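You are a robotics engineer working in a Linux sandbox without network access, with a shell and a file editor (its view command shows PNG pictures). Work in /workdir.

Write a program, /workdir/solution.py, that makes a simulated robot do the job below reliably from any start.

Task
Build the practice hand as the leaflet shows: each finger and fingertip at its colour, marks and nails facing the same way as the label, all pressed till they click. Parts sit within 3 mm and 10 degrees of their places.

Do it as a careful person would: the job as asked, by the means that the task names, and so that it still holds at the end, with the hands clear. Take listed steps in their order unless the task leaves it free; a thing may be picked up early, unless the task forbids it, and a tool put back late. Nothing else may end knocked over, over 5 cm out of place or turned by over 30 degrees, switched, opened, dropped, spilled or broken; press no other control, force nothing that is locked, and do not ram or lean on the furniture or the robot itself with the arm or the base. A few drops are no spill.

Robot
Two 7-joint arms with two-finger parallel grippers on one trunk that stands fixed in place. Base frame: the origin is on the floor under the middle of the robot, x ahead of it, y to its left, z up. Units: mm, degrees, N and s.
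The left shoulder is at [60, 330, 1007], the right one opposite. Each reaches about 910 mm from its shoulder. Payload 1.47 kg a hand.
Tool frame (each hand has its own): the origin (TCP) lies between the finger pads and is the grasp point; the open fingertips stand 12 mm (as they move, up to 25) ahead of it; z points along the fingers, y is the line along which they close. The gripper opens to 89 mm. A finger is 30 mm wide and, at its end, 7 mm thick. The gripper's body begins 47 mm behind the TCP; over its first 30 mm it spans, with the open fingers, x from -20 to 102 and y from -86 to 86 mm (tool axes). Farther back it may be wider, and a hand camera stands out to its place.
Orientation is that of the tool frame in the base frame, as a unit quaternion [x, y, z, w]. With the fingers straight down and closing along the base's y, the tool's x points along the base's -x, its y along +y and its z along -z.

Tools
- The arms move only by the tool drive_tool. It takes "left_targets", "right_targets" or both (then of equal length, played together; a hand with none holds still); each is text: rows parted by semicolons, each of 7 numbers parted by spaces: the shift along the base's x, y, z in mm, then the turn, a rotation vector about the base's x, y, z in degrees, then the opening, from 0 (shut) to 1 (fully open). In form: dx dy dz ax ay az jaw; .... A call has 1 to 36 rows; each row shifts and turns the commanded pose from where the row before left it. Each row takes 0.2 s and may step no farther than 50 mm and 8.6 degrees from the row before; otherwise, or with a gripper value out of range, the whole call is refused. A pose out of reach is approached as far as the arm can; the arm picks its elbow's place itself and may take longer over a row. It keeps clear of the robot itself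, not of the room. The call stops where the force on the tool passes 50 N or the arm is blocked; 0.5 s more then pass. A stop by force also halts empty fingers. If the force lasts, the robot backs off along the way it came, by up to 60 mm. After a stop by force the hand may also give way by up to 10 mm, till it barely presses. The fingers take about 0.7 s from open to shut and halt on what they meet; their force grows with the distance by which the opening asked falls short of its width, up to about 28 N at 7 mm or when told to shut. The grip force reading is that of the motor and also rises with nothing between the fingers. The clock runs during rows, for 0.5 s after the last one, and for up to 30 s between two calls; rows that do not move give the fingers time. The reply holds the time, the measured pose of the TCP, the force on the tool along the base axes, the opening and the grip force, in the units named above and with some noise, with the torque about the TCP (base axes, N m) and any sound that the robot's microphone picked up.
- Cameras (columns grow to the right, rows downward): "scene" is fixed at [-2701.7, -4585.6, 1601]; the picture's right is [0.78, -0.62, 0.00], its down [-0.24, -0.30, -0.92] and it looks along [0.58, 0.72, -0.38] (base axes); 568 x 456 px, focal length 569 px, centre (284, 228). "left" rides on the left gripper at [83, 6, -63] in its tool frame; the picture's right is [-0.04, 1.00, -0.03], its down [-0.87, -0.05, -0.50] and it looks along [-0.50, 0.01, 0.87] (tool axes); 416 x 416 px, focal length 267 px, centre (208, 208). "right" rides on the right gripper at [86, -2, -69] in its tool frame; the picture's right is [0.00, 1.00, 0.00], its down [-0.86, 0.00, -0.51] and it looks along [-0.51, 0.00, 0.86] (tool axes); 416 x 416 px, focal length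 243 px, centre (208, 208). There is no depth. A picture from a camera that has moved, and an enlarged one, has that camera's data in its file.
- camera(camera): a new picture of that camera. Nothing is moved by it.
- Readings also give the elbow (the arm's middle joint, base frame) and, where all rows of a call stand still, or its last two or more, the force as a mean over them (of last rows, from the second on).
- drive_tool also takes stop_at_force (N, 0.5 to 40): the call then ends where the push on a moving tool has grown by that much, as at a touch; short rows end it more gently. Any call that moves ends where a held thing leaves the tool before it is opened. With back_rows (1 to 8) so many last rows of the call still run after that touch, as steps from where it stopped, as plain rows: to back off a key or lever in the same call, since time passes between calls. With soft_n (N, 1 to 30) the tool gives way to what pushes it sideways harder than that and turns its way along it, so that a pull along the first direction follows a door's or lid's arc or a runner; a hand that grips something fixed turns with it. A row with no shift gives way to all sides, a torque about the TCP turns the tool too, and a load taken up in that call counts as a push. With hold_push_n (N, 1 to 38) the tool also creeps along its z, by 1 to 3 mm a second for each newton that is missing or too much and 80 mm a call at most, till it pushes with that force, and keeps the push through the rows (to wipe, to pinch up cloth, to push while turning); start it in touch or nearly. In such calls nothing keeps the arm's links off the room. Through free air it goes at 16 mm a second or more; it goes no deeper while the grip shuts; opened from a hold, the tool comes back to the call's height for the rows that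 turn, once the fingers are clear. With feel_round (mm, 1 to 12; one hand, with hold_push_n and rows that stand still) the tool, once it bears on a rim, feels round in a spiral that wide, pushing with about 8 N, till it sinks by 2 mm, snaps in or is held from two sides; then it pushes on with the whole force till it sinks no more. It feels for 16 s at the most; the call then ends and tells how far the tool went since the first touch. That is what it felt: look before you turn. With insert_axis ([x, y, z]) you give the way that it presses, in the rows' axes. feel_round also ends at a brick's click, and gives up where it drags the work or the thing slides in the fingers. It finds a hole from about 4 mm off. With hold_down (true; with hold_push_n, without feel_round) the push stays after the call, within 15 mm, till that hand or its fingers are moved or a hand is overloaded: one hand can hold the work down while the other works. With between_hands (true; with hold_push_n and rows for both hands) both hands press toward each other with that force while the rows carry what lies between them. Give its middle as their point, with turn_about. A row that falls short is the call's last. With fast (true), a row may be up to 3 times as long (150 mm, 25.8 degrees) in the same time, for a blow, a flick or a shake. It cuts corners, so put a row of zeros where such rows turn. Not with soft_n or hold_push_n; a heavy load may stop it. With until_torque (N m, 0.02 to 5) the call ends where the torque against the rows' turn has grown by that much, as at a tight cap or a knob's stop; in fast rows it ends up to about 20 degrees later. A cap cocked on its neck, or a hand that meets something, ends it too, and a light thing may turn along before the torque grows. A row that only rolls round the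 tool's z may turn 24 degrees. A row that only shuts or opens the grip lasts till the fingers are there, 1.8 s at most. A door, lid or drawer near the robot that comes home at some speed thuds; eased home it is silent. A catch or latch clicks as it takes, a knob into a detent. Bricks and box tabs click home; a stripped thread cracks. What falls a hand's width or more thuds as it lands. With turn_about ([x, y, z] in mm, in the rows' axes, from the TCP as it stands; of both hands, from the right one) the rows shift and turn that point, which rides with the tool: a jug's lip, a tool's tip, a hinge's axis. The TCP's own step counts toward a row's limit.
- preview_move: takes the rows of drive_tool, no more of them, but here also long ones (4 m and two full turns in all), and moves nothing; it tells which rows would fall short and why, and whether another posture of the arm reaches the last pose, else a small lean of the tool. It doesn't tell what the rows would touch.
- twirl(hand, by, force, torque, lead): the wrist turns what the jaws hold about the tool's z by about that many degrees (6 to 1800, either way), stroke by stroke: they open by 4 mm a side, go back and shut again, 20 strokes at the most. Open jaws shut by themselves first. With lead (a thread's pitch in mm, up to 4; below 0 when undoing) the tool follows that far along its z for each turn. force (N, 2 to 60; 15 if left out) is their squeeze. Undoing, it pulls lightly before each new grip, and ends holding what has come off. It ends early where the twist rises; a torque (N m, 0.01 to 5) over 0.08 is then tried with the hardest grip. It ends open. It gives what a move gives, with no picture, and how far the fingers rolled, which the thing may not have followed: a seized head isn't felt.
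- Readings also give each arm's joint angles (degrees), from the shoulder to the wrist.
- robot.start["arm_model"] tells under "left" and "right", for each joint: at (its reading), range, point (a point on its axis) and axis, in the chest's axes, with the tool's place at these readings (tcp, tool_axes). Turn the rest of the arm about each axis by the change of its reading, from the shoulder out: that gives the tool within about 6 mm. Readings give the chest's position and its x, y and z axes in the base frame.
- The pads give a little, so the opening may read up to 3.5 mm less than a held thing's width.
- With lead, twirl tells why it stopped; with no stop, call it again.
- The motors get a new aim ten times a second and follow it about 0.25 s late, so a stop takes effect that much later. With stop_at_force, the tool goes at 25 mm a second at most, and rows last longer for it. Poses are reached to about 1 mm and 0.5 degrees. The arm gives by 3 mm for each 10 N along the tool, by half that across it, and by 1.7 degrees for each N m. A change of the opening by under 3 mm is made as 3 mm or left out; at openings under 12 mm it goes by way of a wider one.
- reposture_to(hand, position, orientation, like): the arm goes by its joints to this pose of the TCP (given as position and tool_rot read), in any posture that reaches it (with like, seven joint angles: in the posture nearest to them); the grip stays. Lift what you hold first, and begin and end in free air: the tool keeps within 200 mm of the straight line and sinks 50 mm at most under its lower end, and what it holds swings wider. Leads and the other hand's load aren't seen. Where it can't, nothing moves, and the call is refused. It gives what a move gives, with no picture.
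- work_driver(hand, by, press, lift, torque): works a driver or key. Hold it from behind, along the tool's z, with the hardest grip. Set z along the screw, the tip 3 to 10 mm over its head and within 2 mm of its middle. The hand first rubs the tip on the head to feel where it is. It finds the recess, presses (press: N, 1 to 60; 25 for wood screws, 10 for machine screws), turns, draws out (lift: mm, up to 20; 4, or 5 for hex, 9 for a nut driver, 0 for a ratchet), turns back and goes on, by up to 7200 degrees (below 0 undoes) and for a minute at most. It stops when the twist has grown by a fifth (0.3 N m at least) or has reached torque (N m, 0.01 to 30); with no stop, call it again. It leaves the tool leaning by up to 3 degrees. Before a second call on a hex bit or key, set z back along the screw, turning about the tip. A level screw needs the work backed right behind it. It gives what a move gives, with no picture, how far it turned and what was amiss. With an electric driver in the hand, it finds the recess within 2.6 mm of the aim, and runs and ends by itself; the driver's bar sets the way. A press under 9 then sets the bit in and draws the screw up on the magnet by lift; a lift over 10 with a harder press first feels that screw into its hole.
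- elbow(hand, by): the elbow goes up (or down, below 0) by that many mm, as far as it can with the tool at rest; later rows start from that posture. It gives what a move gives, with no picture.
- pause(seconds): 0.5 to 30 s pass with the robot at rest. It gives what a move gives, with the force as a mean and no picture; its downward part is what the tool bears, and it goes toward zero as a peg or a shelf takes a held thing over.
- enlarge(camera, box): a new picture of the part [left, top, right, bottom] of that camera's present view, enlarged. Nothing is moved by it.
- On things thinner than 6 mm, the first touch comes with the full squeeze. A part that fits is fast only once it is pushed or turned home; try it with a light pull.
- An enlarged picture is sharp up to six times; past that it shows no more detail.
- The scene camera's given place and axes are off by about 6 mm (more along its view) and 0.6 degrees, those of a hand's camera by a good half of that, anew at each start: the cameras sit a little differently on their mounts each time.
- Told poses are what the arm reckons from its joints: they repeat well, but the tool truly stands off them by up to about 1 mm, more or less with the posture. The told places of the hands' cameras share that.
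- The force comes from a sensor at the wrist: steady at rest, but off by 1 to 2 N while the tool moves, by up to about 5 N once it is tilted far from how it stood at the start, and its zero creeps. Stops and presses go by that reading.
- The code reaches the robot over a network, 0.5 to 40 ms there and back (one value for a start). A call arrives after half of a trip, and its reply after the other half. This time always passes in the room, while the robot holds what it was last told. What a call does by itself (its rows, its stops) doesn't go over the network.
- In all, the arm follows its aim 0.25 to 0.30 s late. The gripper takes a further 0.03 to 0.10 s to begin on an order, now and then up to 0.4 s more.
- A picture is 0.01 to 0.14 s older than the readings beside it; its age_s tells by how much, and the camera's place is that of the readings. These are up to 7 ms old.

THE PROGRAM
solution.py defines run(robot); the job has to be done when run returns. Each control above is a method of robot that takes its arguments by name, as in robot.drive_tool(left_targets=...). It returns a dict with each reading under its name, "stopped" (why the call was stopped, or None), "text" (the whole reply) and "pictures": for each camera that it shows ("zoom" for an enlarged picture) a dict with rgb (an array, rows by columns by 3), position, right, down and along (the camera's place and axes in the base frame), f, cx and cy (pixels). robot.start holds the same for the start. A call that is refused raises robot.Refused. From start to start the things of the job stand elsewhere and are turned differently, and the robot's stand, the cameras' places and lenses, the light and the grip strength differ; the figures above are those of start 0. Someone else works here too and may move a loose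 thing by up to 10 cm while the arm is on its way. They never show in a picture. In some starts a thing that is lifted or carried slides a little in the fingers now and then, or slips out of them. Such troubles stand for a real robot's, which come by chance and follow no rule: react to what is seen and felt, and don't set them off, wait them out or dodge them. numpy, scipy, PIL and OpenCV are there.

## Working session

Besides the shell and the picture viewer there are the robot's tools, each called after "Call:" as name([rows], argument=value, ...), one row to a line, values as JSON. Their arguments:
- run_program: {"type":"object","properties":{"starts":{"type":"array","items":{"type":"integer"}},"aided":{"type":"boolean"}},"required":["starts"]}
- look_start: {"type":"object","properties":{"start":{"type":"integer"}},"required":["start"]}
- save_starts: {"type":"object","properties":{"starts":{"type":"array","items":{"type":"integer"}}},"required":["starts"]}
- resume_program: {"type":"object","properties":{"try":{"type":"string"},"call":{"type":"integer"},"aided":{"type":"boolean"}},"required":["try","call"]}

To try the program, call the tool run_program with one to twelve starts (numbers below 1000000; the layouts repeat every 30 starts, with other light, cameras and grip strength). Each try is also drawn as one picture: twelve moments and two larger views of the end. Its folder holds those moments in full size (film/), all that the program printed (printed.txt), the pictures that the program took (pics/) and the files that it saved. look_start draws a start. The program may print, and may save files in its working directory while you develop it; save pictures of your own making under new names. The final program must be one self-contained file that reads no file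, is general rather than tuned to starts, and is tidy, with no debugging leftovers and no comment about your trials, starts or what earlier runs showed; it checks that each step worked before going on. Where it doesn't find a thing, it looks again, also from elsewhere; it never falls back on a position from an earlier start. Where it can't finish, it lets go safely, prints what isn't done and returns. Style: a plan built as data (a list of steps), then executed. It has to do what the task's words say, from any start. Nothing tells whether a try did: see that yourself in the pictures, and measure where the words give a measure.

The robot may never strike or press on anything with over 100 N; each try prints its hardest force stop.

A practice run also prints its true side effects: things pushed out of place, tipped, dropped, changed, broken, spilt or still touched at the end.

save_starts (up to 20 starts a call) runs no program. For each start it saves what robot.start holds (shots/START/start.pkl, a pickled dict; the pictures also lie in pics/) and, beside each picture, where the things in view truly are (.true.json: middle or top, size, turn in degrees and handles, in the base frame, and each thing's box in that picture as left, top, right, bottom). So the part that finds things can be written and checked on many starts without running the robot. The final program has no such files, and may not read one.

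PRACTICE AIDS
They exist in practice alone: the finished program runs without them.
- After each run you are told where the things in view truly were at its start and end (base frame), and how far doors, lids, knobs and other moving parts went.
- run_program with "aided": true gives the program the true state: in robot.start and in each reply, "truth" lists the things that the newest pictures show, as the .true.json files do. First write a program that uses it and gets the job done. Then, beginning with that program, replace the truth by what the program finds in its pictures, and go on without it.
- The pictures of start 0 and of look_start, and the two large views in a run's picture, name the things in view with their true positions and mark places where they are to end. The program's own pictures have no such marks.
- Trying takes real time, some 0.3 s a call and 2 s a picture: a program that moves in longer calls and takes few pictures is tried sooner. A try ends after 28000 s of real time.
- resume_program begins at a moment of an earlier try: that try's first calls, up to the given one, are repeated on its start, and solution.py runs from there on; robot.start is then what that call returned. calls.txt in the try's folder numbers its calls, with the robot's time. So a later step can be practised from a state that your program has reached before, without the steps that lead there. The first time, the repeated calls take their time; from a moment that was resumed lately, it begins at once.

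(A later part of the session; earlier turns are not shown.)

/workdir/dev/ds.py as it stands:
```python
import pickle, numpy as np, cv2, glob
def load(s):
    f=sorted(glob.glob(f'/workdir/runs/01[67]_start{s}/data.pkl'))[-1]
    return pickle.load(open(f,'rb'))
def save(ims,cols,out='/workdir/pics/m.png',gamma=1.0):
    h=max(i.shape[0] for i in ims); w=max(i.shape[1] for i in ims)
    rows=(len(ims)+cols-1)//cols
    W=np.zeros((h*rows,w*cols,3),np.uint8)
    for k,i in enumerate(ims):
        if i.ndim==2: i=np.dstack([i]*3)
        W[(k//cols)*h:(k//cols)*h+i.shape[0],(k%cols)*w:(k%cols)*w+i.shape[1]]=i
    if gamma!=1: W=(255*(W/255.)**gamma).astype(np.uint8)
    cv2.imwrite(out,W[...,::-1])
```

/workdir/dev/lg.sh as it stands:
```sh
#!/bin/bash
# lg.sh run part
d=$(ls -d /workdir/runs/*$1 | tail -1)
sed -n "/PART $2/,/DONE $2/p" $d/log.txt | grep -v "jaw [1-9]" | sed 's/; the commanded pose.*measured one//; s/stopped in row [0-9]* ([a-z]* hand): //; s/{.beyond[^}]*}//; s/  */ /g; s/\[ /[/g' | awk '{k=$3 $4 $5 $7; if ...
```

```bash
cd /workdir && dev/lg.sh 058_start145 "pink finger" | head -50; echo ------; dev/lg.sh 058_start208 "pink finger" | head -60; echo -----; grep -n "STOP" runs/058_start172/log.txt | cut -c1-220
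```

```text
502 c214 PART pink finger
502 c214 grip right w17 lean 9 twist -98 padend [-4. -0.5 28.5] total 15.4
509 c217 see v49 pink finger 0.65 d[-0. 0.6 0.6] r[-0.2 0.4 0.4] err[1 1 -1]
509 c217 grip right w17 lean 10 twist -97 padend [-1.3 -0.4 28.3] total 15.7
518 c220 feel 0.2 off [0.1 0.2 0.2] F [-0.6 -0.5 0.6]
520 c222 jaw 0 -> 17.2 F [0.1 -0.4 0.2]
520 c223 inhand v50 0.58 d[0. 0.7 -0.2] r[0.8 -0.6 1. ] err[1 0 -1]
524 c225 next spot [619. -429.5 761.1] z[-50 -87 0] yaw-30 lean 11 twist 72 cam low
531 c227 inhand v51 0.61 d[0.1 -0. -0.2] r[-0.1 0.2 0.1] err[0 0 -1]
536 c228 feel -1.2 off [-0.2 -0.4 -1.2] F [0. -1. 0.4]
539 c230 grip right w17 lean 53 twist 73 padend [5.3 1.5 10.5] total 9.0
544 c233 see v52 pink finger 0.66 d[-0. -0.1 -0.1] r[-0.3 0. 1.2] err[1 0 0]
552 c236 feel -2.1 off [0.4 -0.9 -2.1] F [0.2 -0.2 0.8]
555 c238 jaw 0 -> 16.7 F [-0.1 -0.2 -0.3]
555 c239 inhand v53 0.46 d[0.1 0.5 -0.3] r[-0.3 -0.9 -1.2] err[0 0 0]
559 c241 next rack [659.3 -266.1 770.4] z[0 0 100] yaw-97 lean 38 twist -85 cam low
559 c242 REPOSTURE [-42 29 23 100 17 60 -96] got [-42 29 23 100 17 60 -96] [601.3, -457.5, 863.9] 
562 c243 REPOSTURE [-14 16 0 89 0 76 -73] got [-14 16 0 89 0 76 -73] [600.3, -462.2, 1018.9] 
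563 c244 ! ['heard: thud']
563 c244 STOP None the held thing left the tool
566 c244 push None the held thing left the tool moved [39.3 110.6 -87.5] 91.8deg F [-0.4 -0.5 0.2] op 0.0
566 c244 SETBACK the pink finger is no longer in the grip
566 c245 ! ['heard: thud']
568 c245 SETBACK the pink finger is no longer in the grip
568 c245 HUNT pink finger [639.6 -351.6 931.4]
581 c252 see v56 pink finger -0.43 REJECTED d[-0.8 0.4 -0.2] r[-0.1 2.6 0.1] err[-673 -565 760]
581 c252 see v56 pink finger -1.00 REJECTED None 
581 c252 see v56 pink finger -0.43 REJECTED d[-0.8 0.4 -0.2] r[-0.1 2.6 0.1] err[-673 -565 760]
597 c260 see v60 rack 0.65 d[0.1 0.2 0.1] r[0.1 -0. 0. ] err[1 0 -1]
609 c266 see v63 pink finger -0.42 REJECTED d[1.3 0.2 -0.6] r[-0.8 -4.2 1.8] err[-673 -564 760]
609 c266 see v63 pink finger -1.00 REJECTED None 
609 c266 see v63 pink finger -0.42 REJECTED d[1.3 0.5 -0.7] r[-0.4 -4. -1.3] err[-673 -564 760]
622 c272 see v66 pink finger -0.42 REJECTED d[0.8 -0.2 -0.4] r[-0.6 -0.5 4.5] err[-672 -565 761]
622 c272 see v66 pink finger -0.32 REJECTED d[-42.8 185.3 -96. ] r[66.4 76.9 46.5] err[-772 -372 782]
622 c272 see v66 pink finger -0.42 REJECTED d[1.1 -0. -0.5] r[-0.2 -0.9 5.6] err[-673 -565 761]
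636 c278 see v69 pink finger -0.34 REJECTED d[-0.3 -0.5 0.6] r[1.2 1.6 -0.6] err[-672 -566 760]
636 c278 see v69 pink finger -1.00 REJECTED None 
636 c278 see v69 pink finger -0.34 REJECTED d[-0.3 -0.5 0.6] r[1.2 1.6 -0.6] err[-672 -566 760]
650 c284 see v72 pink finger -0.42 REJECTED d[-0.5 0.5 -0.9] r[1.2 0.2 0.4] err[-673 -564 760]
650 c284 see v72 pink finger -1.00 REJECTED None 
650 c284 see v72 pink finger -0.42 REJECTED d[-0.3 0.6 -0.8] r[1.3 -0.1 -0.9] err[-673 -564 760]
664 c290 see v75 pink finger -0.43 REJECTED d[-0.1 0.1 -0.7] r[0.3 0.6 1.3] err[-673 -564 760]
664 c290 see v75 pink finger -1.00 REJECTED None 
664 c290 see v75 pink finger -0.43 REJECTED d[-0.1 0.1 -0.7] r[0.3 0.6 1.3] err[-673 -564 760]
678 c296 see v78 pink finger -0.33 REJECTED d[-0.4 0.1 -0.2] r[-3.4 0.1 0.5] err[-674 -564 760]
678 c296 see v78 pink finger 0.03 REJECTED d[-53.5 208.3 -145. ] r[8.8 -14. -156.7] err[-788 -329 760]
678 c296 see v78 pink finger -0.33 REJECTED d[-0.4 0.1 -0.2] r[-3.4 0.1 0.5] err[-674 -564 760]
678 c297 REPOSTURE [-9 7 26 110 -4 56 -120] got [-8 7 25 110 -4 56 -120] [571.0, -183.5, 968.3] 
682 c298 REPOSTURE [16 10 0 100 0 70 -123] got [15 10 2 100 0 69 -123] [567.6, -180.8, 991.3] 
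695 c304 see v81 pink finger -0.37 REJECTED d[0.3 1.1 1.4] r[3. -1. 0.8] err[-674 -566 760]
------
643 c259 PART pink finger
643 c259 grip right w17 lean 10 twist 54 padend [-3.8 0.9 -3.7] total 16.9
650 c262 see v61 pink finger 0.67 d[2.6 8.5 -1.6] r[3.5 -1.9 26. ] err[0 -2 -1]
668 c271 see v65 rack 0.61 d[-0.5 1.1 -0.4] r[-0.1 0. -0.1] err[1 -2 -1]
668 c271 see v65 purple finger 0.71 d[-0.2 0. 0.5] r[-0. 0. -7.] err[1 -1 0]
668 c271 see v65 pink finger 0.60 d[0.2 0.6 -0.2] r[-0.3 -0.2 -3.6] err[0 -2 -1]
668 c271 see v65 red tip -0.13 REJECTED d[6.5 2.5 -1. ] r[15.8 -12.4 -15.2] err[6 11 1]
668 c271 see v65 red tip 0.77 d[2.9 -15.8 -3.9] r[2.3 -1.6 -97.8] err[1 -2 -1]
668 c271 see v65 purple tip 0.77 d[0.8 -2.6 2.6] r[-0.2 -2.1 -0.1] err[0 -2 -1]
668 c271 see v65 pink tip -0.46 REJECTED d[-2.5 -0.6 0.1] r[-1.9 4.5 -3.8] err[-27 13 -12]
668 c271 see v65 pink tip 0.40 d[-8. 16.2 -8.6] r[84. 58. 88.8] err[1 -2 -1]
668 c271 HUNT pink finger [716.4 -257.2 780.8]
689 c277 see v68 pink finger 0.67 d[-0.5 0.2 -0. ] r[0.3 0.3 1.3] err[0 -2 -2]
721 c278 jaw 0 -> 0.0 F [0.8 0.1 0.4]
731 c280 feel None off [0.6 0.3 0.5] F [0.8 -0.1 0.5]
741 c284 HUNT stand [677.5 -16.2 788.3]
756 c291 see v71 stand 0.70 d[-2.9 0.1 1. ] r[0.1 0.5 4.1] 
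756 c291 PUSHED stand [20.6 24.5 0. ] [19.1 25.6 1. ]
756 c291 SETBACK there was no room to take it
779 c300 see v75 rack 0.63 d[0.2 -0. -0. ] r[-0.1 0. 0. ] err[1 -2 -1]
779 c300 see v75 purple finger 0.71 d[0.3 -0.1 0. ] r[-0.1 -0.3 -0.8] err[0 -2 0]
779 c300 see v75 pink finger 0.62 d[0.5 -0.1 -0.1] r[-0.3 -0.6 -1.2] err[0 -2 -1]
779 c300 see v75 red tip 0.66 d[0.6 -0.9 0.1] r[-2.3 -1.3 0.5] err[1 -2 -1]
779 c300 see v75 purple tip 0.79 d[-0.3 0.3 0.3] r[0.1 1.2 -0.1] err[0 -2 -1]
779 c300 see v75 pink tip 0.41 d[0.2 -0.5 0.1] r[-0.9 -0.8 0.9] err[1 -2 -1]
779 c300 HUNT pink finger [716.3 -257.3 780.6]
795 c306 see v78 pink finger 0.65 d[-0.7 0.1 -0.1] r[0. 0.5 1.7] err[0 -2 -2]
827 c307 jaw 0 -> 0.0 F [0.5 0.2 1. ]
839 c310 feel None off [-0.2 -0.2 0.3] F [0.7 0.2 1. ]
849 c314 HUNT stand [686.5 -2.1 789.3]
864 c321 see v81 stand 0.70 d[-2.1 0.3 0.1] r[0.1 0.2 0.6] 
864 c321 PUSHED stand [10.3 12.3 0. ] [9.7 13.7 0.1]
864 c321 SETBACK there was no room to take it
866 c323 REPOSTURE [52 16 -21 109 -38 41 74] got [52 16 -20 109 -38 42 73] [607.8, -70.9, 956.7] 
868 c324 REPOSTURE [32 20 0 92 0 68 37] got [32 20 0 92 0 68 37] [548.3, -29.0, 959.9] 
886 c332 see v85 rack 0.63 d[-0.2 -0.1 -0.3] r[-0.1 0. -0. ] err[1 -2 -1]
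886 c332 see v85 purple finger 0.70 d[-0.3 0. -0.5] r[0.1 0.3 -1. ] err[0 -1 -1]
886 c332 see v85 pink finger 0.62 d[0.1 0. 0.1] r[-0.1 -0. 0.1] err[0 -2 -2]
886 c332 see v85 red tip 0.73 d[0.1 -0.3 0. ] r[0.8 -0.2 2. ] err[1 -2 -1]
886 c332 see v85 purple tip 0.77 d[-1. 0.1 -0.3] r[-0.2 1.7 -1.9] err[0 -2 -1]
886 c332 see v85 pink tip 0.42 d[0.1 0.9 -1. ] r[1.4 -0.5 -0.5] err[1 -2 -2]
886 c332 HUNT pink finger [716.2 -257.2 780.1]
904 c338 see v88 pink finger 0.64 d[-0. -0. 0.1] r[0.6 0.1 -0.2] err[0 -2 -2]
904 c338 SETBACK there was no room to take it
924 c347 see v92 rack 0.64 d[0.2 0.2 0.2] r[-0. -0. -0.] err[1 -2 -1]
924 c347 see v92 purple finger 0.71 d[0.3 0.1 0.6] r[0.1 -0.1 -1.5] err[1 -2 0]
924 c347 see v92 pink finger 0.62 d[0.6 -0.2 -0.3] r[-0.6 -0.1 -2.1] err[0 -3 -1]
924 c347 see v92 red tip 0.75 d[-0.2 0.7 -0.2] r[0.3 0.9 -0.9] err[1 -2 -1]
924 c347 see v92 purple tip 0.77 d[0.8 -0.1 0.5] r[0.2 -1.6 2.8] err[0 -2 -1]
924 c347 see v92 pink tip 0.39 REJECTED d[-0.6 -0.3 0.4] r[-0.1 1.4 1. ] err[1 -2 -2]
924 c347 see v92 pink tip 0.39 REJECTED d[-0.6 -0.3 0.5] r[-0.1 1.7 1. ] err[1 -2 -1]
924 c347 see v92 pink tip 0.39 d[-0.6 -0.3 0.4] r[-0.1 1.4 1. ] err[1 -2 -2]
924 c347 HUNT pink finger [716.3 -257.5 780.8]
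944 c353 see v95 pink finger 0.66 d[-0.6 0.2 0.2] r[0.4 -0.1 1.5] err[0 -2 -2]
944 c353 SETBACK there was no room to take it
966 c362 see v99 rack 0.64 d[-0.1 -0.2 -0.2] r[0. 0. -0.] err[1 -2 -1]
966 c362 see v99 purple finger 0.70 d[-0. -0.2 -0.2] r[-0. 0. 0.1] err[0 -2 0]
966 c362 see v99 pink finger 0.64 d[0.3 -0. -0.1] r[-0.1 -0.1 -1. ] err[0 -2 -2]
966 c362 see v99 red tip 0.77 d[-0.2 -0.4 0.1] r[-0.2 0.5 -2.4] err[1 -2 -1]
966 c362 see v99 purple tip 0.79 d[-0.3 0. -0.2] r[-0.2 1.1 -1.2] err[0 -2 -1]
-----
421: 1348 c572    STOP 22 stopped in row 12 (right hand): the force on the tool passed its limit at 50 N (the readings are from after the stop); the commanded pose is now the m
```

```bash
cd /workdir && cat src/i_room.py src/j_plan.py
```

```text
# ---------------------------------------------------------------- room for the arm

# The gripper's body, its neck, the block at its back and the camera, as boxes in the tool's frame.
BODY = np.array([((-20, -50, -78), (30, 50, -47)), ((-38, -48, -170), (40, 48, -79)), ((-60, -18, -122), (-38, 18, -80)),
                 ((30, -24, -100), (102, 28, -52)), ((102, -24, -96), (110, 28, -64))])


def hull_points(boxes, step):
    """Points on the boxes' faces, but for the faces that look along y, which always stand upright."""
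    points = []
    for low, high in boxes:
        grid = lattice(*(np.linspace(a, b, int(np.ceil((b - a) / step)) + 1) for a, b in zip(low, high)))
        points.append(grid[((grid == low) | (grid == high))[:, ::2].any(1)])
    return np.concatenate(points).astype(np.float32)


@cache
def gripper_points(width, opening):
    """Points on the gripper as it moves between two openings, in groups by the gap that they keep sideways."""
    shut, wide = finger_boxes(width), finger_boxes(opening)
    shut[:, 0, 1], shut[:, 1, 1] = np.minimum(shut, wide)[:, 0, 1], np.maximum(shut, wide)[:, 1, 1]
    return [(hull_points(BODY, 14), 7), (hull_points(shut[4:], 8), 4), (hull_points(shut[:4], 4), 1)]


class Room:
    """The free space above a map of heights."""

    def __init__(self, relief):
        self.relief, self.grown = relief, {}

    def within(self, gap):
        """The map of the greatest height within that gap of each place."""
        if gap not in self.grown:
            self.grown[gap] = cv2.dilate(self.relief, disc(gap) if gap < 10 else np.ones((2 * gap, 2 * gap), np.uint8))
        return self.grown[gap]

    def above(self, points, gap):
        """How far each set of points lies above all that is within that gap of it."""
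        return (points[..., 2] - self.within(gap)[cells(points)]).min(-1)

    def clearance(self, poses, points, gap):
        """The same for these points as they are carried by each of the poses."""
        rows = np.float32(shifted(poses.reshape(-1, 4, 4), np.append(-ZONE[0], 0))[:, :3].swapaxes(0, 1))
        points, least = np.float32(np.vstack([points.T, np.ones(len(points))])), []
        for batch in np.array_split(rows, poses.size // 1600 + 1, 1):
            x, y, z = batch @ points
            least.append((z - cv2.remap(self.within(gap), y, x, cv2.INTER_NEAREST, borderMode=cv2.BORDER_REPLICATE)).min(1))
        return np.concatenate(least).reshape(poses.shape[:-2])

    def headroom(self, tools, width, opening, more=0):
        """How far the gripper could sink from each of these poses."""
        return np.min([self.clearance(tools, points, gap + more) - gap // 4
                       for points, gap in gripper_points(round(width), round(opening))], 0)

    def arm_headroom(self, side, tools, more=0):
        points = np.concatenate([place(tools, lattice([0], [0], (-200, -247, -280))), posture(side, tools).forearm], 1)
        return np.minimum(self.above(points, 26 + more) - 55, self.above(points, 48 + more) - 38)

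    def widest(self, T, width, most=16):
        """The opening with which to go round something of that width at this pose."""
        least = min(self.headroom(T, width, width + 5), 1) - 0.3
        return next(min(width + more, FULL_OPENING) for more in (most, 8 + most / 2, 16, 12, 9, 7, 5)
                    if more == 5 or self.headroom(T, width, min(width + 2 * more - 5, 110)) >= least)

    def spare(self, side, tools, openings, load):
        """How far a travelling arm and its load could sink from each of these poses."""
        return np.min([self.headroom(tools, *openings, 11), self.clearance(tools, load, 14),
                       self.arm_headroom(side, tools, 11) + 5], 0)

    def way(self, side, stops, openings, load):
        """Tool poses through these stops, raised so that the gripper and its load pass over everything."""
        path = np.concatenate([stops[:1]] + [glide(side, A, B, 24) for A, B in pairwise(stops)])
        for _ in range(2):
            z = path[:, 2, 3] + np.maximum(14 - self.spare(side, path, openings, load), 0)
            for _ in range(len(z)**2):
                z[1:-1] = np.maximum(z[1:-1], (z[:-2] + z[2:]) / 2)
            path[:, 2, 3] = z
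            path = within_reach(side, path)
        return path


# ---------------------------------------------------------------- how to hold a part, and where to change the hold

EYE, SIGHT = (85, 0, -66), np.linspace(0.12, 0.8, 12)[:, None]
FREEING_TILT = 68


@dataclass
class Grip:
    """The tool's pose in a part's frame, the part's width between the pads, and what speaks against this hold."""
    pose: np.ndarray
    width: float
    cost: float = 0


def side_grips(width, span, spins, leans, depths, lows):
    """Holds across a part's axis, which the pads must cover somewhere within the span.

    The tool is spun about that axis and leans from it. Its pads reach so low, and some depth past the axis."""
    spin, lean, depth, low = lattice(spins, leans, depths, lows).T
    R, reach = turn(lean[:, None] * EY) @ TOOL_DOWN, finger_reach(width)
    pad_end = np.column_stack([15 * abs(R[:, 0, 0]) - depth, 0 * depth, low - 15 * R[:, 2, 0]])
    poses = spun(spin) @ pose(pad_end - reach * R[:, :, 2], R)
    x, _, z = np.moveaxis(place(invert(poses), lattice([0], [0], np.arange(*span))), -1, 0)
    covered = ramp(np.min([15 - abs(x), reach - z, z - reach + 38], 0), -1, 3).sum(1)
    return [Grip(T @ flip, width, 6 / length) for flip in spun([0, 180]) for T, length in zip(poses, covered) if length > 2.5]


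def grips_for(part, wedged):
    """Holds for the part when it stands, the usual ones for it as it lies now, and further ones for tight places."""
    up, further = bearing(part.pose[2, :3]), []
    if part.kind == 'palm':
        standing = side_grips(29, (84, 112), (0, 180), (0, 8, 16, 25, 35), [20], [88])
        # The palm is carried best with the camera high up and well away from it.
        holds = product((45, 52, 60, 68, 75, 82, 90, 105, 120, 135), [(0, 3), (0, 11), *product((0, -8, 8, -15, 15), [7])])
        lying = [replace(grip, cost=grip.cost + 30 * np.clip(0.86 - grip.pose[2, 0], 0, 0.2) + abs(spin) / 2)
                 for lean, (spin, depth) in holds
                 for grip in side_grips(56, (0, 26), [90 * np.sign(up) + spin], [lean], [depth], [below_flare(lean, depth)])]
    else:
        length = 17 if part.kind == 'tip' else part.shape.high[2] - 9
        lows = (1.5, 6) if part.kind == 'tip' else (length - 24, length - (18 if wedged else 11))
        standing = side_grips(17, (0, length), range(0, 360, 15), (0, 10, 20, 32, 44, 56), (15, 7, 23), lows)
        lows = (1.5, length - 8) + ((-1, -3) if part.kind == 'tip' else (length / 2 - 7, length - 18))
        lying = side_grips(17, (0, length), [up], (30, 37, 45, 52, 60), (6.5, 4), lows)
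        further = side_grips(17, (0, length), up + np.arange(-18, 19, 9), (30, 37, 45, 52, 60, *range(70, 151, 10)),
                             (6.5, 4), np.arange(-22.5, length - 4, 4))
        whole = (part.shape.high - part.shape.low)[2]
        for lean, depth, aside, sign in product((0, 20, -20, 35, -35), (6, 3), (0, 9, -9), (1, -1)):
            end_to_end = pose((finger_reach(whole) - depth, aside, part.shape.middle[2]), axes(-EX, sign * EY))
            further.append(Grip(spun(up + lean) @ end_to_end, whole, 4 - depth / 5 + abs(aside) / 10))

    def clears_body(grip):
        points = place(invert(grip.pose), part.hull)[:, None]
        return not np.all((points > BODY[:, 0] - 3) & (points < BODY[:, 1] + 3), -1).any()

    return [list(filter(clears_body, group)) for group in ((standing, [], []) if part.upright or wedged else (standing, lying, further))]


def below_flare(lean, depth):
    """How low the pads must reach on the palm's wrist for their upper edge to stay below its flare."""
    lean = np.radians(lean)
    return 27 - 30 * np.sin(lean) - max(0, (4.5 + depth) / np.tan(lean))


def levering_ways(scene, part):
    """For a finger that is wedged crosswise in the rack: its poses as it is tipped out over its shoulder, either way along the slot."""
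    rack = scene.things['rack'].pose
    local = invert(rack) @ part.pose
    if part.kind != 'finger' or norm(local[:3, 3] - RACK_HOLES).min() > 13 or abs(local[1, 0]) < 0.7 or local[2, 2] < 0.42:
        return []
    tilt = np.degrees(np.arctan2(local[0, 2], local[2, 2]))
    tilts = [np.linspace(tilt, end, 7)[:, None] for end in (-FREEING_TILT, FREEING_TILT) if abs(end - tilt) < FREEING_TILT + 12]
    # The pads run ahead of the finger, so that they push it over as well as turn it.
    ways = [pose(20 * np.tanh(a / 40) * EX + 11 * abs(np.sin(np.radians(a))) * UP, turn((a - tilt) * EY) @ local[:3, :3])
            for a in tilts]
    ways = [shifted(way, (local - way[0])[:3, 3] * (1, 1, 0) + RACK_HOLES[0] * UP) for way in ways]
    return [rack @ shifted(way, np.maximum(local - way, 0)[:, :3, 3] * UP) for way in ways]


def free_spots(scene, room, radius, count=7):
    """Places near the stand that are level within that radius and have the most room around them."""
    grid = zone_grid(1, 0)
    grid[..., 2] = room.relief
    level = (cv2.morphologyEx(room.relief, cv2.MORPH_GRADIENT, disc(1)) < 1) & (scene.inland > 0)
    low = room.relief < scene.table + BOARD_THICKNESS + 1
    level, low = (cv2.distanceTransform(area.astype(np.uint8), cv2.DIST_L2, 3)[::5, ::5] for area in (level & low, low))
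    grid, inland = grid[::5, ::5], scene.inland[::5, ::5]
    merit = (np.minimum(low, 70) - norm(grid - scene.things['stand'].middle) / 12 - abs(reach_to(grid) - 560) / 5
             - np.maximum(110 - inland, 0) / 2 - 1000 * ((level < radius) | (inland < 32 + radius)))
    spots = []
    while len(spots) < count and merit.max() > -500:
        spots.append(grid[np.unravel_index(merit.argmax(), merit.shape)])
        merit[norm(grid - spots[-1]) < 70] = -1000
    return spots


class Route:
    """The cheapest ways for a part from where it is to its home, with stops at which the hold is changed.

    Tool poses cost more for each time that they have been tried."""

    def __init__(self, scene, part, tried=()):
        self.part, self.tried, self.room = part, tried, Room(scene.relief([part]))
        self.levering, self.rack = levering_ways(scene, part), scene.things['rack'].pose
        ends = ('wedged' if self.levering else 'start', part.pose), ('home', part.home)
        self.kinds, self.stops = map(np.array, zip(*ends, *self.stopovers(scene)))
        self.drop = np.select([self.kinds == 'stand', self.kinds == 'spot', self.kinds == 'wedged'], [10, 3.5, -np.inf])
        standing, lying, further = grips_for(part, self.levering)
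        many = 400 if part.kind == 'finger' else 100
        for_start = self.best(further, 0, 120) if lying else self.best(standing, 0, many)
        self.grips = lying + self.best(standing, 1, many) + for_start
        self.put, self.take = self.costs(self.grips)
        toll = 5 + norm(self.stops[:, :3, 3] - part.home[:3, 3]) / 500 + 12 * (self.kinds == 'palm')
        toll[:2] = 30, 0
        self.rest = np.where(self.kinds == 'home', 0, 1000.0)
        for _ in range(4):
            self.onward = (self.put + self.rest[:, None, None]).min(0)
            self.rest = np.minimum(self.rest, toll + (self.take + self.onward).min((1, 2), initial=np.inf))

    def stopovers(self, scene):
        """Free spots on the table, and the holes or the peg that keep the part upright, either way round."""
        part, rests = self.part, []
        if not part.upright:
            R = turn(-bearing(part.pose[:3, 2]) * UP) @ part.pose[:3, :3]
            rests.append(axes(EX, R[:, 0]) if part.round else R)
        if part.kind == 'tip':
            rests.append(np.eye(3))
        skin = part.shape.corners[::7, 0]
        for R, spot in product(rests, free_spots(scene, self.room, 42 if part.kind == 'palm' else 18)):
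            T = spun(range(0, 360, 30), spot) @ pose(-R @ (0, 0, part.shape.middle[2]), R)
            T = shifted(T, -scene.gap(part, T)[:, None] * UP)
            yield from (('spot', stop) for stop in T[self.room.clearance(T, skin, 9) > -0.5])
        if part.kind == 'palm':
            yield from (('stand', stop) for stop in part.home @ spun((0, 180)))
        if part.kind == 'finger':
            for name, holes in ('rack', RACK_HOLES), ('palm', sorted(set(SOCKETS.values()) - {part.seat})):
                T = np.array([scene.things[name].pose @ spun(spin, hole) for hole, spin in product(holes, (0, 180))])
                yield from ((name, stop) for stop in T[self.room.above(T[:, None, :3, 3], 11) > -3])

    def best(self, grips, stop, count):
        """So many grips that are cheap at this stop, with the tool turned in as many ways as may be."""
        cost = self.costs(grips, [stop])[1, 0].min(1)
        grips = [grips[k] for k in np.argsort(cost) if cost[k] < np.inf]
        rank = crowding(9.1 * np.reshape([grip.pose[:3, 1:3] for grip in grips], (-1, 6)) + 10.5)
        return [grips[k] for k in np.argsort(np.sort(cost)[:len(rank)] + rank / 2)[:count]]

    def costs(self, grips, stops=slice(None), grace=0):
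        """What it costs to put the part down, and to take it up: at each stop, with each grip, by each hand."""
        holds = np.reshape([grip.pose for grip in grips], (-1, 4, 4))
        tools = self.stops[stops, None] @ holds
        widths, own = np.reshape([(grip.width, grip.cost) for grip in grips], (-1, 2)).T
        lean = np.degrees(np.arccos(-tools[..., 2, 2].clip(-1, 1)))
        cost = np.full((2, *lean.shape, 2), np.inf)
        for width in set(widths):
            stop, grip = np.nonzero((widths == width) & (lean < 64 + 2 * grace) & (abs(tools[..., 2, 1]) < 0.35))
            if not len(stop):
                continue
            T, drop, at_home = tools[stop, grip], self.drop[stops][stop], self.kinds[stops][stop] == 'home'
            tight, roomy = (self.room.headroom(T, width, width + 5 - 2 * grace, more) - 0.5 for more in (0, 3))
            base = own[grip] + (lean[stop, grip] / 50)**2 + at_home * lean[stop, grip] / 5
            base += np.maximum(-tight, 0) / 5 + 1.5 * (roomy < np.minimum(tight, 0) - 1)
            sights = point(T, EYE)[:, None] * SIGHT + self.stops[stops][stop, None, :3, 3] * (1 - SIGHT)
            base += 1.5 * (self.room.above(sights, 4) < -12)
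            for before in self.tried:
                base += 2.5 * np.exp(-(norm((T - before)[:, :2, 3]) / 30)**2 - 3 * np.square(T - before)[:, :3, :3].sum((1, 2)))
            base = np.where([tight < -drop - grace * (drop > 0), tight < 0], np.inf, base)
            for k, side in enumerate(SIDES):
                arm, above, higher = (posture(side, shifted(T, height * UP)) for height in (0, 22, 60))
                ease = np.minimum(arm.ease(grace), above.ease(grace))
                ease[self.room.arm_headroom(side, T) < -3 * grace] = -1
                strain = 2 * np.exp(-abs(ease) / 20) + np.maximum(-higher.spare, 0) / 3 + wrist_tipping(arm.joints)
                strain += 2 * (self.room.arm_headroom(side, T, 20) < 15)
                cost[:, stop, grip, k] = base + np.where(ease < 0, np.inf, strain)
                wedged = grip[(self.kinds[stops][stop] == 'wedged') & (cost[1, stop, grip, k] < np.inf)]
                if len(wedged):
                    cost[1, 0, wedged, k] += 8 * own[wedged] + self.lever_costs(side, holds[wedged]).min(0)
        return cost

    def lever_costs(self, side, holds, grace=0):
        """What speaks against each way of levering with each of these holds.

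        Pads that close along the slot bear the most, and the rack stays flat best when the finger tips toward its middle."""
        room, corners, costs = self.room, self.part.shape.corners, []
        for way in self.levering:
            tools, along = way[:, None] @ holds, unit(way[-1, :3, 2] * (1, 1, 0))
            arm, shape = posture(side, tools), tools.shape[:2]
            ease = np.minimum(arm.ease(grace), room.arm_headroom(side, tools.reshape(-1, 4, 4))).reshape(shape).min(0)
            clear = np.minimum(room.headroom(tools, 17, 20, 1).min(0), room.clearance(way, corners[corners[..., 2] > 15][::9], 3).min())
            cost = 16 * (1 - abs(tools[0, :, :3, 1] @ along)) + np.maximum(-clear, 0) + (way[0] - self.rack)[:3, 3] @ along / 60
            cost += 3 * (2 + tools[..., 2, 2].max(0) + np.exp(-abs(ease) / 20) + wrist_tipping(arm.joints).reshape(shape).any(0))
            costs.append(np.where(np.minimum(clear + 3 + 2 * grace, ease) < 0, np.inf, cost))
        return np.array(costs)

    def exists(self):
        return (self.take[0] + self.onward).min(initial=np.inf) < 1000

    def first_grip(self, tools):
        """The hand and the grip to begin with. Of equals, that is best which a tool is nearest to."""
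        totals = self.take[0] + self.onward
        for (g, grip), (k, side) in product(enumerate(self.grips), enumerate(SIDES)):
            distance, angle = apart(tools[side], self.stops[0] @ grip.pose)
            totals[g, k] += min(angle / 20, 1.5) if distance < 150 else 1.5
        g, k = np.unravel_index(totals.argmin(), totals.shape)
        return SIDES[k], self.grips[g]

    def next_stop(self, side, grip):
        """The kind and the pose of the stop to go to with this hold, which is never quite as it was planned; or no kind."""
        totals = self.costs([grip], grace=2)[0, :, 0, SIDES.index(side)] + self.rest
        return self.kinds[totals.argmin()] if totals.min() < np.inf else None, self.stops[totals.argmin()]


# ---------------------------------------------------------------- how to push a thing along the table

HIGHEST_PUSH, FARTHEST_PUSH = 16, 38


def free_shifts(scene, thing, longest):
    """The level shifts that take the thing neither into one that won't give way nor to the table's edge."""
    shifts = heading(np.arange(0.0, 360, 10))[:, None] * np.arange(4, longest + 1, 4)[:, None]
    points = place(thing.pose, thing.shape.corners[::3, 0])
    room = Room(scene.relief([other for other in scene.known() if other.lying] + scene.members(thing)))
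    moved = points + shifts[:, :, None]
    free = room.above(moved, 1) > min(room.above(points, 1), 0) - 3
    low = points[:, 2] < scene.table + 45
    free &= scene.inland[cells(moved[:, :, low])].min(-1) > min(scene.inland[cells(points[low])].min(), -10 if thing.flat else 40)
    return shifts[np.minimum.accumulate(free, 1)]


def spare_reach(scene, shifts=np.zeros((1, 3))):
    """How much reach is left over the two fingertips where the tool cannot lean back, for each of these shifts of the stand."""
    tops = [SOCKETS[colour] + (FINGER_LENGTH[colour] + 45) * UP + aside * EX for colour, aside in (('red', -14), ('purple', 8))]
    tools = pose(place(scene.things['palm'].home, tops) + shifts[:, None], TOOL_DOWN)
    return np.max([posture(side, tools).spare for side in SIDES], 0).reshape(-1, len(tops)).min(1)


def loosening_gains(scene, part, thing, shifts):
    """How much more room and reach each of these shifts of a thing would give for taking the part."""
    if thing.kind == 'stand':
        away, lack = thing.middle - part.middle, np.minimum(spare_reach(scene), 0) - np.minimum(spare_reach(scene, shifts), 0)
        return (not thing.spans(part.middle)) * (norm(away + shifts) - norm(away)) / norm(away) / 2 - lack / 20
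    heights, points = scene.relief([thing]) - scene.table, place(thing.pose, thing.hull)
    crowd = blur(np.float32(heights > BOARD_THICKNESS + 3), 14)
    if thing is part or thing.flat:
        crowd += 3 * blur(np.float32(heights > 90), 45) + np.maximum(reach_to(zone_grid(1, 0)) - 640, 0) / 100
    return np.mean(crowd[cells(points)] - crowd[cells(points + shifts[:, None])], 1)


def loosening_pushes(scene, part):
    """A mix of things to push and their shifts, with the more promising ones first."""
    neighbours = [thing for thing in scene.known([part]) if norm(thing.middle - part.middle)
                  < (250 if thing.kind == 'stand' else thing.lying * (thing.shape.radius + part.shape.radius))]
    pushes = {}
    for thing in neighbours + [scene.things['rack'] if part.upright and part.round else part]:
        shifts = free_shifts(scene, thing, 40)
        shifts = shifts[(norm(shifts) > 14) & (thing.flat * norm(thing.pushed_by + shifts) < FARTHEST_PUSH + 5)]
        gains = loosening_gains(scene, part, thing, shifts) + RANDOM.normal(0, 0.03, len(shifts))
        order = np.argsort(-gains)
        pushes.update(zip(gains[order] - crowding(shifts[order] / 20 + 5) / 10, product([thing], shifts[order])))
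    return [pushes[gain] for gain in sorted(pushes, reverse=True)]


@dataclass
class Stroke:
    """A push of a thing by the shut pads of a hand, which go from the start to the end and meet it that high up."""
    thing: Thing
    by: np.ndarray
    side: str
    start: np.ndarray
    end: np.ndarray
    rise: float


def push_stroke(scene, thing, by, crowded, cleared):
    """The lowest stroke that fits the room with and without the thing in it, or None. The bare stand is pushed by its peg."""
    points, way, strokes = place(thing.pose, thing.shape.corners[:, 0]), unit(by), {}
    centre, offsets = (thing.middle, [0]) if thing.flat else (points.mean(0), (0, -0.6, 0.6) if thing.round else (0, -2, 2))
    if scene.members(thing) == [scene.things['stand']]:
        points = points[points[:, 2] > scene.things['palm'].home[2, 3]]
        points = np.vstack([points, points - 18 * UP])
    along, across, height = (points - centre).dot(axes(UP, way)).T
    for side, yaw, lean, offset in product(SIDES, range(0, 360, 90), (0, 10, 20, 30, 40, -20, -30, -40), offsets):
        # The tool leans toward its shoulder, or away from the stand.
        toward = SHOULDER[side] if lean >= 0 else scene.things['stand'].middle
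        R = turn(lean * unit(np.cross(centre - toward, UP))) @ turn((bearing(way) + yaw) * UP) @ TOOL_DOWN
        half_length, half_width = (8, 15) if yaw % 180 else (15, 8)
        slope, beside = R[:, 2] @ way / R[2, 2], abs(across - offset * half_width)
        met = (along - (height - height.min()) * slope)[beside < beside.min() + half_width].min()
        touching = centre + axes(UP, way) @ (met - half_length, offset * half_width, height.min()) - finger_reach(0) * R[:, 2]
        path = pose(touching + way * np.linspace(-16, norm(by), 20)[:, None], R)
        if crowded.headroom(path[0], 0, 0, 3) < 2 - HIGHEST_PUSH:
            continue
        rise = 2 - min(cleared.headroom(path, 0, 0, 1).min(), crowded.headroom(path[0], 0, 0, 3),
                       crowded.clearance(path[0], hull_points(BODY, 14), 22), 0)
        path = shifted(path, rise * (UP + way * np.linspace(0, max(slope, 0), 20)[:, None]))
        # Pads whose leading edge passes over a flat thing's rim press it down, and then it sticks.
        rise += thing.flat * 2 * half_length * max(R[:, 2] @ way, 0)
        arm = posture(side, shifted(path, 40 * UP))
        if rise < HIGHEST_PUSH and np.min([arm.ease(), crowded.arm_headroom(side, path)]) > 0:
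            cost = rise + (abs(lean) + half_length) / 10 + 3 * (abs(offset) + wrist_tipping(arm.joints[0])) + abs(arm.twist[0]) / 200
            strokes[cost] = Stroke(thing, by, side, path[0], path[-1], rise)
    return strokes[min(strokes)] if strokes else None


def push_strokes(scene, pushes):
    """Strokes for those of these pushes that there is room for."""
    room = cache(lambda *but: Room(scene.relief(but)))
    return filter(None, (push_stroke(scene, thing, by, room(), room(*scene.members(thing))) for thing, by in pushes))
```

```bash
cd /workdir && dev/lg.sh 058_start208 "teal finger" | head -70; echo ...; dev/lg.sh 058_start208 "yellow finger" | head -40;  echo ...; dev/lg.sh 058_start208 "red finger" | head -40; cat dev/lib.py dev/top.py dev/pv.py; cat /tmp/t_tr.py
```

```text
263 c93 PART teal finger
263 c93 grip right w17 lean 10 twist 142 padend [0.2 -0.1 37.5] total 15.6
277 c97 see v25 teal finger 0.68 d[-0.3 -0. 0.2] r[-0.2 -0.2 1.4] err[0 -2 -1]
286 c100 feel None off [0. -0.4 0.8] F [0.1 -0.1 0.6]
288 c102 jaw 0 -> 17.1 F [-0.3 0. 0.3]
288 c103 inhand v26 0.47 d[-0.1 -0. 0.1] r[0.1 0.5 0.9] err[0 -3 -1]
294 c104 push 24.0 moved [-0.3 -11.8 -0.6] 11.7deg F [-10.5 6.7 22.3] op 17.1
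297 c105 push 24.0 moved [-1.1 -14.2 -1.7] 11.8deg F [-7.4 9. 22.3] op 17.5
300 c106 push 24.0 moved [-0.9 -13.4 -3.6] 11.3deg F [-4.9 9.8 22. ] op 17.5
303 c107 push 24.0 moved [-1.2 -12.7 -5. ] 11.4deg F [-2.8 8.1 21.8] op 17.5
305 c108 push 23.084064088629 moved [-1.4 -10.7 -8.1] 11.7deg F [0.2 7.1 19.6] op 17.1
308 c109 push 17.0 moved [-3.1 -14.4 -16. ] 11.6deg F [2. 1. 8.7] op 17.5
311 c110 push 2 moved [-2.5 -1.4 -1.8] 0.4deg F [1.1 -2.2 1.1] op 17.1
318 c113 inhand v27 0.55 d[-3.6 4. 0.7] r[4.8 4.2 -6. ] err[0 -2 -1]
320 c114 next home [645. -31. 902.5] z[0 0 100] yaw-38 lean 17 twist 90 cam low
326 c116 see v28 stand 0.61 d[1.8 -0.4 -0.5] r[-0.1 -0.1 0.1] 
329 c118 inhand v29 0.38 d[-0.1 -0.1 0. ] r[-0.2 0.2 -2.5] err[1 -1 -2]
329 c118 refine palm d[0.3 0.3 -0.6] r[0.2 -0.2 0.1]
336 c120 feel 1.8 off [0.3 -0.2 1.8] F [0.9 -0.2 1.2]
336 c121 ! ['heard: snap']
339 c121 push 16 moved [0.5 -0.1 -1.4] 0.7deg F [0.6 -0.4 14.7] op 17.1
342 c122 push 3 moved [0. -0.1 0. ] 0.2deg F [3. 0.9 1.9] op 17.1
345 c124 DONE teal finger
...
345 c124 PART yellow finger
345 c124 grip right w17 lean 33 twist 18 padend [4. -0.8 28.1] total 9.3
353 c128 see v30 yellow finger -0.33 REJECTED d[2.2 -0.2 0.1] r[-0.7 -4.4 -3.9] err[-46 48 4]
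370 c137 see v34 rack 0.58 d[2. 3.7 -0.2] r[0. -0. -0.5] err[1 -2 -1]
370 c137 see v34 yellow finger -0.43 REJECTED d[0.8 0.4 0.4] r[0.8 -2.7 -0.5] err[-46 47 4]
370 c137 see v34 yellow finger 0.83 d[-0.6 -63.5 -9.3] r[18.2 -0.1 -101.1] err[2 -2 -2]
370 c137 see v34 purple finger 0.64 d[2.6 4.2 -0.3] r[-0.1 -0.1 9.6] err[1 -2 -1]
370 c137 HUNT yellow finger [851.6 -192.7 774.4]
388 c143 see v37 yellow finger 0.84 d[-0.3 0.1 0.6] r[1. 0.3 -0.4] err[1 -2 -2]
388 c143 grip right w17 lean 30 twist -143 padend [-0.2 1. 18.5] total 13.1
398 c146 see v38 yellow finger 0.67 d[-0. 0.4 0.8] r[-0. -0.2 -2.1] err[0 -3 -1]
406 c149 feel -2.0 off [-0.1 -0.1 -2. ] F [0.8 -0.3 0.7]
409 c151 jaw 0 -> 17.1 F [0.7 -0.3 0.2]
409 c152 inhand v39 0.54 d[-0.2 -0.4 0.2] r[-0.4 0.1 -1.4] err[0 -2 -2]
414 c154 next rack [736.1 -308.5 784.2] z[0 0 100] yaw82 lean 60 twist 5 cam high
421 c156 see v40 rack 0.32 d[0.5 0.4 -0.1] r[-0. -0. -0.] err[1 -3 -1]
424 c158 inhand v41 0.62 d[-0.1 -0.1 0.4] r[-0.1 -0. 0.4] err[0 -2 -1]
424 c158 refine rack d[-0.1 -0.4 0.4] r[0.1 -0. -0.1]
430 c160 feel 1.5 off [-0. 0.3 1.5] F [0.6 0.3 1. ]
435 c164 REPOSTURE [-10 31 11 106 -2 4 -7] got [-9 31 10 106 -1 4 -8] [760.1, -316.8, 896.2] 
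436 c165 REPOSTURE [-4 31 6 87 -1 43 -6] got [-5 31 7 87 -3 43 -5] [748.2, -319.2, 937.6] 
438 c166 REPOSTURE [2 31 0 67 0 82 -5] got [1 30 1 68 -1 82 -4] [679.6, -312.8, 1017.5] 
448 c171 see v43 yellow finger 0.77 d[1.4 0.1 0.4] r[0. 0. 0.7] err[0 -1 -1]
448 c171 grip right w17 lean 0 twist -99 padend [-8. 0. 25.9] total 1.1
460 c175 see v44 yellow finger 0.72 d[-0.8 -0.1 0.1] r[0. -0.2 -0.1] err[0 -2 -1]
468 c178 feel None off [0.3 0.3 0.2] F [0.8 0.1 0.4]
470 c180 jaw 0 -> 17.5 F [0.8 0.1 0.5]
470 c181 inhand v45 0.59 d[0.4 0.1 0.2] r[0.2 -0. -0.5] err[0 -2 -1]
475 c183 next home [627.9 -18.2 901.2] z[-1 0 100] yaw-38 lean 0 twist 114 cam low
484 c186 see v46 stand 0.53 d[0.8 -0.2 -0.3] r[-0. -0.1 -0. ] 
487 c188 inhand v47 0.48 d[-0.2 0.1 0. ] r[0.1 0.4 0.2] err[1 -2 -1]
487 c188 refine palm d[-0.6 0.1 -0. ] r[0.1 -0.3 -0.5]
493 c190 feel 2.8 off [0.5 0.2 2.8] F [1.1 -0.4 1.2]
496 c191 push 16 moved [-0.3 0.1 -0.4] 0.8deg F [0.1 -1.3 15.9] op 17.5
496 c192 ! ['heard: snap']
500 c192 push 25 moved [0.5 -0.9 -1.6] 0.7deg F [0.3 -2.3 25.3] op 17.5
503 c193 push 3 moved [0.2 -0.2 0.1] 1.3deg F [1.5 -0.6 2.9] op 17.5
506 c195 DONE yellow finger
...
506 c195 PART red finger
506 c195 grip right w17 lean 9 twist 44 padend [-4. -0.5 16.5] total 16.8
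512 c198 see v48 red finger 0.74 d[0.3 0.3 0.2] r[0.6 -0.5 -0.1] err[1 -1 -1]
520 c201 feel 0.0 off [0.1 0.2 0. ] F [0. 0.2 1.2]
523 c203 jaw 0 -> 17.5 F [0.7 0. 0.6]
523 c204 inhand v49 0.56 d[-0.1 1.1 -0.3] r[0.9 0.7 0.6] err[0 -2 -1]
528 c206 next spot [625. -399.6 774.1] z[0 -100 0] yaw-0 lean 10 twist -82 cam low
534 c208 inhand v50 0.66 d[0.5 0. 0.5] r[-0.2 0. 1.5] err[-1 -2 0]
539 c209 feel 0.9 off [0.4 0.1 0.9] F [0.5 -0.2 0.5]
541 c211 grip right w17 lean 38 twist -80 padend [2.6 0.7 13.3] total 10.6
547 c214 see v51 red finger 0.65 d[0.3 -0.6 -0.2] r[-0.2 -0.6 2.1] err[0 -2 -1]
547 c214 grip right w17 lean 39 twist -77 padend [4.8 2. 17.3] total 11.1
555 c217 feel -0.8 off [-0.1 -0.3 -0.8] F [0.5 -0.2 0.8]
557 c219 jaw 0 -> 16.3 F [1.1 -0.2 0.6]
557 c220 inhand v52 0.55 d[0.2 0.7 -0.1] r[1.3 0.3 -1.1] err[0 -1 -1]
562 c222 next rack [728.7 -358.4 784.5] z[0 0 100] yaw82 lean 52 twist -75 cam high
567 c224 see v53 rack 0.36 d[-0.4 -0.7 0.2] r[0. 0. 0.] err[0 -2 -1]
570 c226 inhand v54 0.59 d[0.1 0.1 0.4] r[0. 0.1 -0.7] err[0 -2 0]
570 c226 refine rack d[0.2 -0.2 0.2] r[0.2 -0. 0.1]
576 c228 feel 1.2 off [0.2 -0.4 1.2] F [0.7 0.1 1.4]
590 c236 see v56 red finger 0.81 d[0.3 -0.7 -0.6] r[0.3 -0.3 -0.2] err[1 -2 -1]
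590 c236 grip right w17 lean 0 twist -110 padend [-7.7 2.1 22.9] total 1.6
598 c239 see v57 red finger 0.70 d[-0.2 0.1 0.2] r[-0.2 0.1 -0.2] err[0 -2 -1]
605 c242 feel None off [-0.6 -0.4 -0. ] F [0.7 0.2 0.6]
608 c244 jaw 0 -> 16.3 F [1. 0.5 0.4]
608 c245 inhand v58 0.60 d[-0.2 0.4 -0.1] r[0.3 0.1 -0.4] err[0 -1 -1]
612 c247 next home [602.4 2.2 856.3] z[-1 1 100] yaw-38 lean 1 twist 95 cam low
622 c250 see v59 stand 0.53 d[0.7 0.1 -0. ] r[-0. -0.1 0.5] 
624 c252 inhand v60 0.43 d[-0.1 0.1 0. ] r[0. 0. 0.7] err[1 -1 -2]
624 c252 refine palm d[-0.9 0.4 0.1] r[0.2 0.2 -0.2]
631 c254 feel 2.6 off [0.2 -0.3 2.6] F [0.8 0.1 1.3]
634 c255 push 16 moved [0.3 0.6 -0.4] 0.6deg F [-0.2 -0.6 16.5] op 16.3
634 c256 ! ['heard: snap']
637 c256 push 25 moved [-0.1 -0.2 -1.2] 0.4deg F [-0.5 -1. 24.4] op 16.3
640 c257 push 3 moved [-0.5 -0.6 0.4] 0.6deg F [0.3 -0.1 3.7] op 16.3
643 c259 DONE red finger
import glob, sys, pickle, time, os
sys.path.insert(0,'/workdir/dev')
_src=''.join(open(f).read() for f in sorted(glob.glob('/workdir/src/*.py')))
open(f'/tmp/cat_{os.getpid()}.py','w').write(_src)
exec(compile(_src,f'/tmp/cat_{os.getpid()}.py','exec'))
from ds import load, save
np.set_printoptions(precision=2,suppress=True,linewidth=170)
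STARTS=list(range(10))+list(range(40,50))
def mkviews(d):
    out=[]
    for p in d['pics']:
        v=View(p['pic'],p['side'],p['tool'],p['opening']); v.name=p['name']; out.append(v)
    return out
def prep(s,cal=True):
    d=load(s); V=mkviews(d); z=d['truth']['practice hand stand']['foot_top_z'][0]
    Z=[v for v in V if v.name!='start' and (v.name!='wide' or s>=10)]
    W={sd:table_colour([v for v in Z if v.side==sd and not v.name.startswith('close')],z) for sd in SIDES}
    W0={sd:table_colour([v for v in V if v.side==sd and v.name=='wide'],z) for sd in SIDES}
    if cal:
        c,z=pickle.load(open('/workdir/dev/cal.pkl','rb'))[s]
        for v in V: v.camera=v.told@c[v.side]
    for v in V[2:]: classified(v,(W if v in Z else W0)[v.side],z)
    return d['truth'],V[2:],z
PAL=np.array([(255,0,0),(255,220,0),(0,200,180),(150,0,255),(255,0,200),(255,255,200),(0,90,255),(0,200,0),(0,0,0),(0,0,0),(0,0,0),(70,70,70),(0,0,0)],float)
def shares(v): return (v.share/255@PAL[:v.share.shape[2]]).clip(0,255).astype(np.uint8)
def fingers(o): return boxes_shape(finger_boxes(o))
FAR=np.full((416,416),1e5)
def draw(view,items,scale=2,crop=None,gamma=0.75):
    im=cv2.resize((255*(view.rgb/255)**gamma).astype(np.uint8),None,fx=scale,fy=scale,interpolation=cv2.INTER_CUBIC); pts=[]
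    for sh,T in items:
        o=outline(view,sh,T,FAR,3000)
        for p in o.at: im[int((p[1]+.5)*scale),int((p[0]+.5)*scale)]=(0,255,0); 
        pts.append(o.at)
    if crop:
        pts=np.concatenate(pts)
        if len(pts)<5: return np.zeros((crop,crop,3),np.uint8)
        c=(pts.min(0)+pts.max(0))/2*scale; c=np.clip(c,crop/2,416*scale-crop/2).astype(int)-crop//2
        im=im[c[1]:c[1]+crop,c[0]:c[0]+crop]
    return im
TN={'leaflet':'practice hand leaflet','rack':'pink parts board','stand':'practice hand stand','palm':'plastic palm','palm board':'grey parts board','red finger':'plastic thumb','yellow finger':'plastic index finger','teal finger':'plastic long finger','purple finger':'plastic ring finger','pink finger':'plastic little finger',**{c+' tip':c+' fingertip' for c in COLOURS}}
TRUTHS=pickle.load(open('/workdir/dev/truths.pkl','rb'))
def truth(s): return TRUTHS[s%30 if s%30<10 else s%30+30]
def inst(s): return pickle.load(open(f'/workdir/dev/inst_{s%30 if s%30<10 else s%30+30}.pkl','rb'))
def wide(s):
    f=sorted(glob.glob(f'/workdir/runs/01[79]_start{s}/data.pkl'))[-1]
    V=[v for v in mkviews(pickle.load(open(f,'rb'))) if v.name=='wide']
    cf=f'/tmp/cal_{s}.pkl'
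    for sd in SIDES:
        own=[v for v in V if v.side==sd]; W=table_colour(own,760)
        for v in own: classified(v,W,760)
    if not os.path.exists(cf): r=calibrate(V,760); pickle.dump(r,open(cf,'wb'))
    c,z=pickle.load(open(cf,'rb'))
    for v in V: v.camera=v.told@c[v.side]
    return V,z
def show_relief(S):
    h=S.relief()-S.table
    im=cv2.applyColorMap((np.sqrt(h.clip(0,280)/280)*255).astype(np.uint8),cv2.COLORMAP_TURBO)[...,::-1].copy()
    im[abs(S.inland)<1.5]=255
    return cv2.resize(im[::-1,::-1],None,fx=.5,fy=.5,interpolation=cv2.INTER_AREA)
def rundir(r):
    return sorted(glob.glob(f'/workdir/runs/{r}*'))[-1] if '_' in r else sorted(glob.glob(f'/workdir/runs/*_start{r}'))[-1]
def scene_of(st):
    S=Scene(st['table'])
    for n,(T,f) in st['things'].items():
        if n in S.things: S.things[n].pose,S.things[n].fitted=T,f
    S.held=st['held'] and S.things[st['held']]; S.clutter=st['clutter'].astype(np.float32)
    if 'litter' in st: S.litter=cv2.imdecode(st['litter'],0).astype(np.float32)
    a,b,c=st['inland']; g=lattice(*map(range,(ZONE[1]-ZONE[0]).astype(int))).reshape(*(ZONE[1]-ZONE[0]).astype(int),2)
    S.inland=(a+g[...,0]*(b-a)/100+g[...,1]*(c-a)/100).astype(np.float32)
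    return S
def getv(r,n):
    d=pickle.load(open(f'{rundir(r)}/v{n:03d}.pkl','rb')); st=d.get('state')
    if st is None: st=pickle.load(open(f'{rundir(r)}/v009.pkl','rb'))['state']
    v=classified(View(d['pic'],d['side'],d['tool'],d['opening'],st['correction'][d['side']]),st['white'][d['side']],st['table']); v.n=n
    S=scene_of(st); v.st=st
    if st['hold']: v.load=[replace(S.held,pose=v.tool@invert(st['hold'][1]))]
    return v,S
def sheet_of(r,ns,cols=4,scale=1,over=True):
    ims=[]
    for n in ns:
        v,S=getv(r,n)
        im=draw(v,[(t.shape,t.pose) for t in S.known()+v.load if v.glimpses(t.middle,t.shape.radius)] if over else [],scale)
        cv2.putText(im,str(n),(4,18),0,.6,(255,255,0),2); ims.append(im)
    save(ims,cols)
def _d(A,B):
    D=invert(A)@B
    with np.printoptions(precision=1): return 'd%s r%s'%(D[:3,3],rotvec(D[:3,:3]))
# top-down rectification of given pics: top.py run cx cy half z n1 n2 ...
import sys,cv2,numpy as np,json
r=sys.argv[1]; cx,cy,half,z=map(float,sys.argv[2:6]); ims=[]; S=400
for n in sys.argv[6:]:
    f=f'/workdir/runs/{r}/pics/{int(n):03d}_zoom'; j=json.load(open(f+'.json')); im=cv2.imread(f+'.png')
    u=np.linspace(half,-half,S); X,Y=np.meshgrid(cx+u,cy+u,indexing='ij'); P=np.stack([X,Y,0*X+z],-1)-j['position']
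    d=P@j['along']; a=(j['cx']+j['f']*(P@j['right'])/d).astype(np.float32); b=(j['cy']+j['f']*(P@j['down'])/d).astype(np.float32)
    o=cv2.remap(im,a,b,cv2.INTER_LINEAR); cv2.putText(o,n,(4,18),0,.6,(0,255,255),2); ims.append(o)
c=min(4,len(ims)); ims+=[0*ims[0]]*(-len(ims)%c)
cv2.imwrite('/workdir/pics/m.png',np.vstack([np.hstack(ims[k:k+c]) for k in range(0,len(ims),c)]))
import sys,glob,cv2,numpy as np,json,os
r,a,b=sys.argv[1],int(sys.argv[2]),int(sys.argv[3]); size=int(sys.argv[4]) if len(sys.argv)>4 else 320
out=sys.argv[5] if len(sys.argv)>5 else 'm'
fs=sorted((int(os.path.basename(f).split('_')[0]),f) for f in glob.glob(f'/workdir/runs/{r}/pics/*_zoom.png'))
ims=[]
for n,f in fs:
    if a<=n<=b:
        im=cv2.resize(cv2.imread(f),(size,size),interpolation=cv2.INTER_AREA); cv2.putText(im,str(n),(4,18),0,.6,(0,255,255),2); ims.append(im)
c=min(1664//size,len(ims)); ims+=[0*ims[0]]*(-len(ims)%c)
cv2.imwrite(f'/workdir/pics/{out}.png',np.vstack([np.hstack(ims[k:k+c]) for k in range(0,len(ims),c)]))
import pickle,glob,sys
run,name=sys.argv[1:3]; last=None
for f in sorted(glob.glob(f'/workdir/runs/{run}/v*.pkl')):
    d=pickle.load(open(f,'rb')); t=d['truth'].get(name)
    if t and (last is None or max(abs(a-b) for a,b in zip(t['centre'],last))>3): last=t['centre']; print(f[-8:],d.get('state',{}).get('call'),last,t.get('tilt'))
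```

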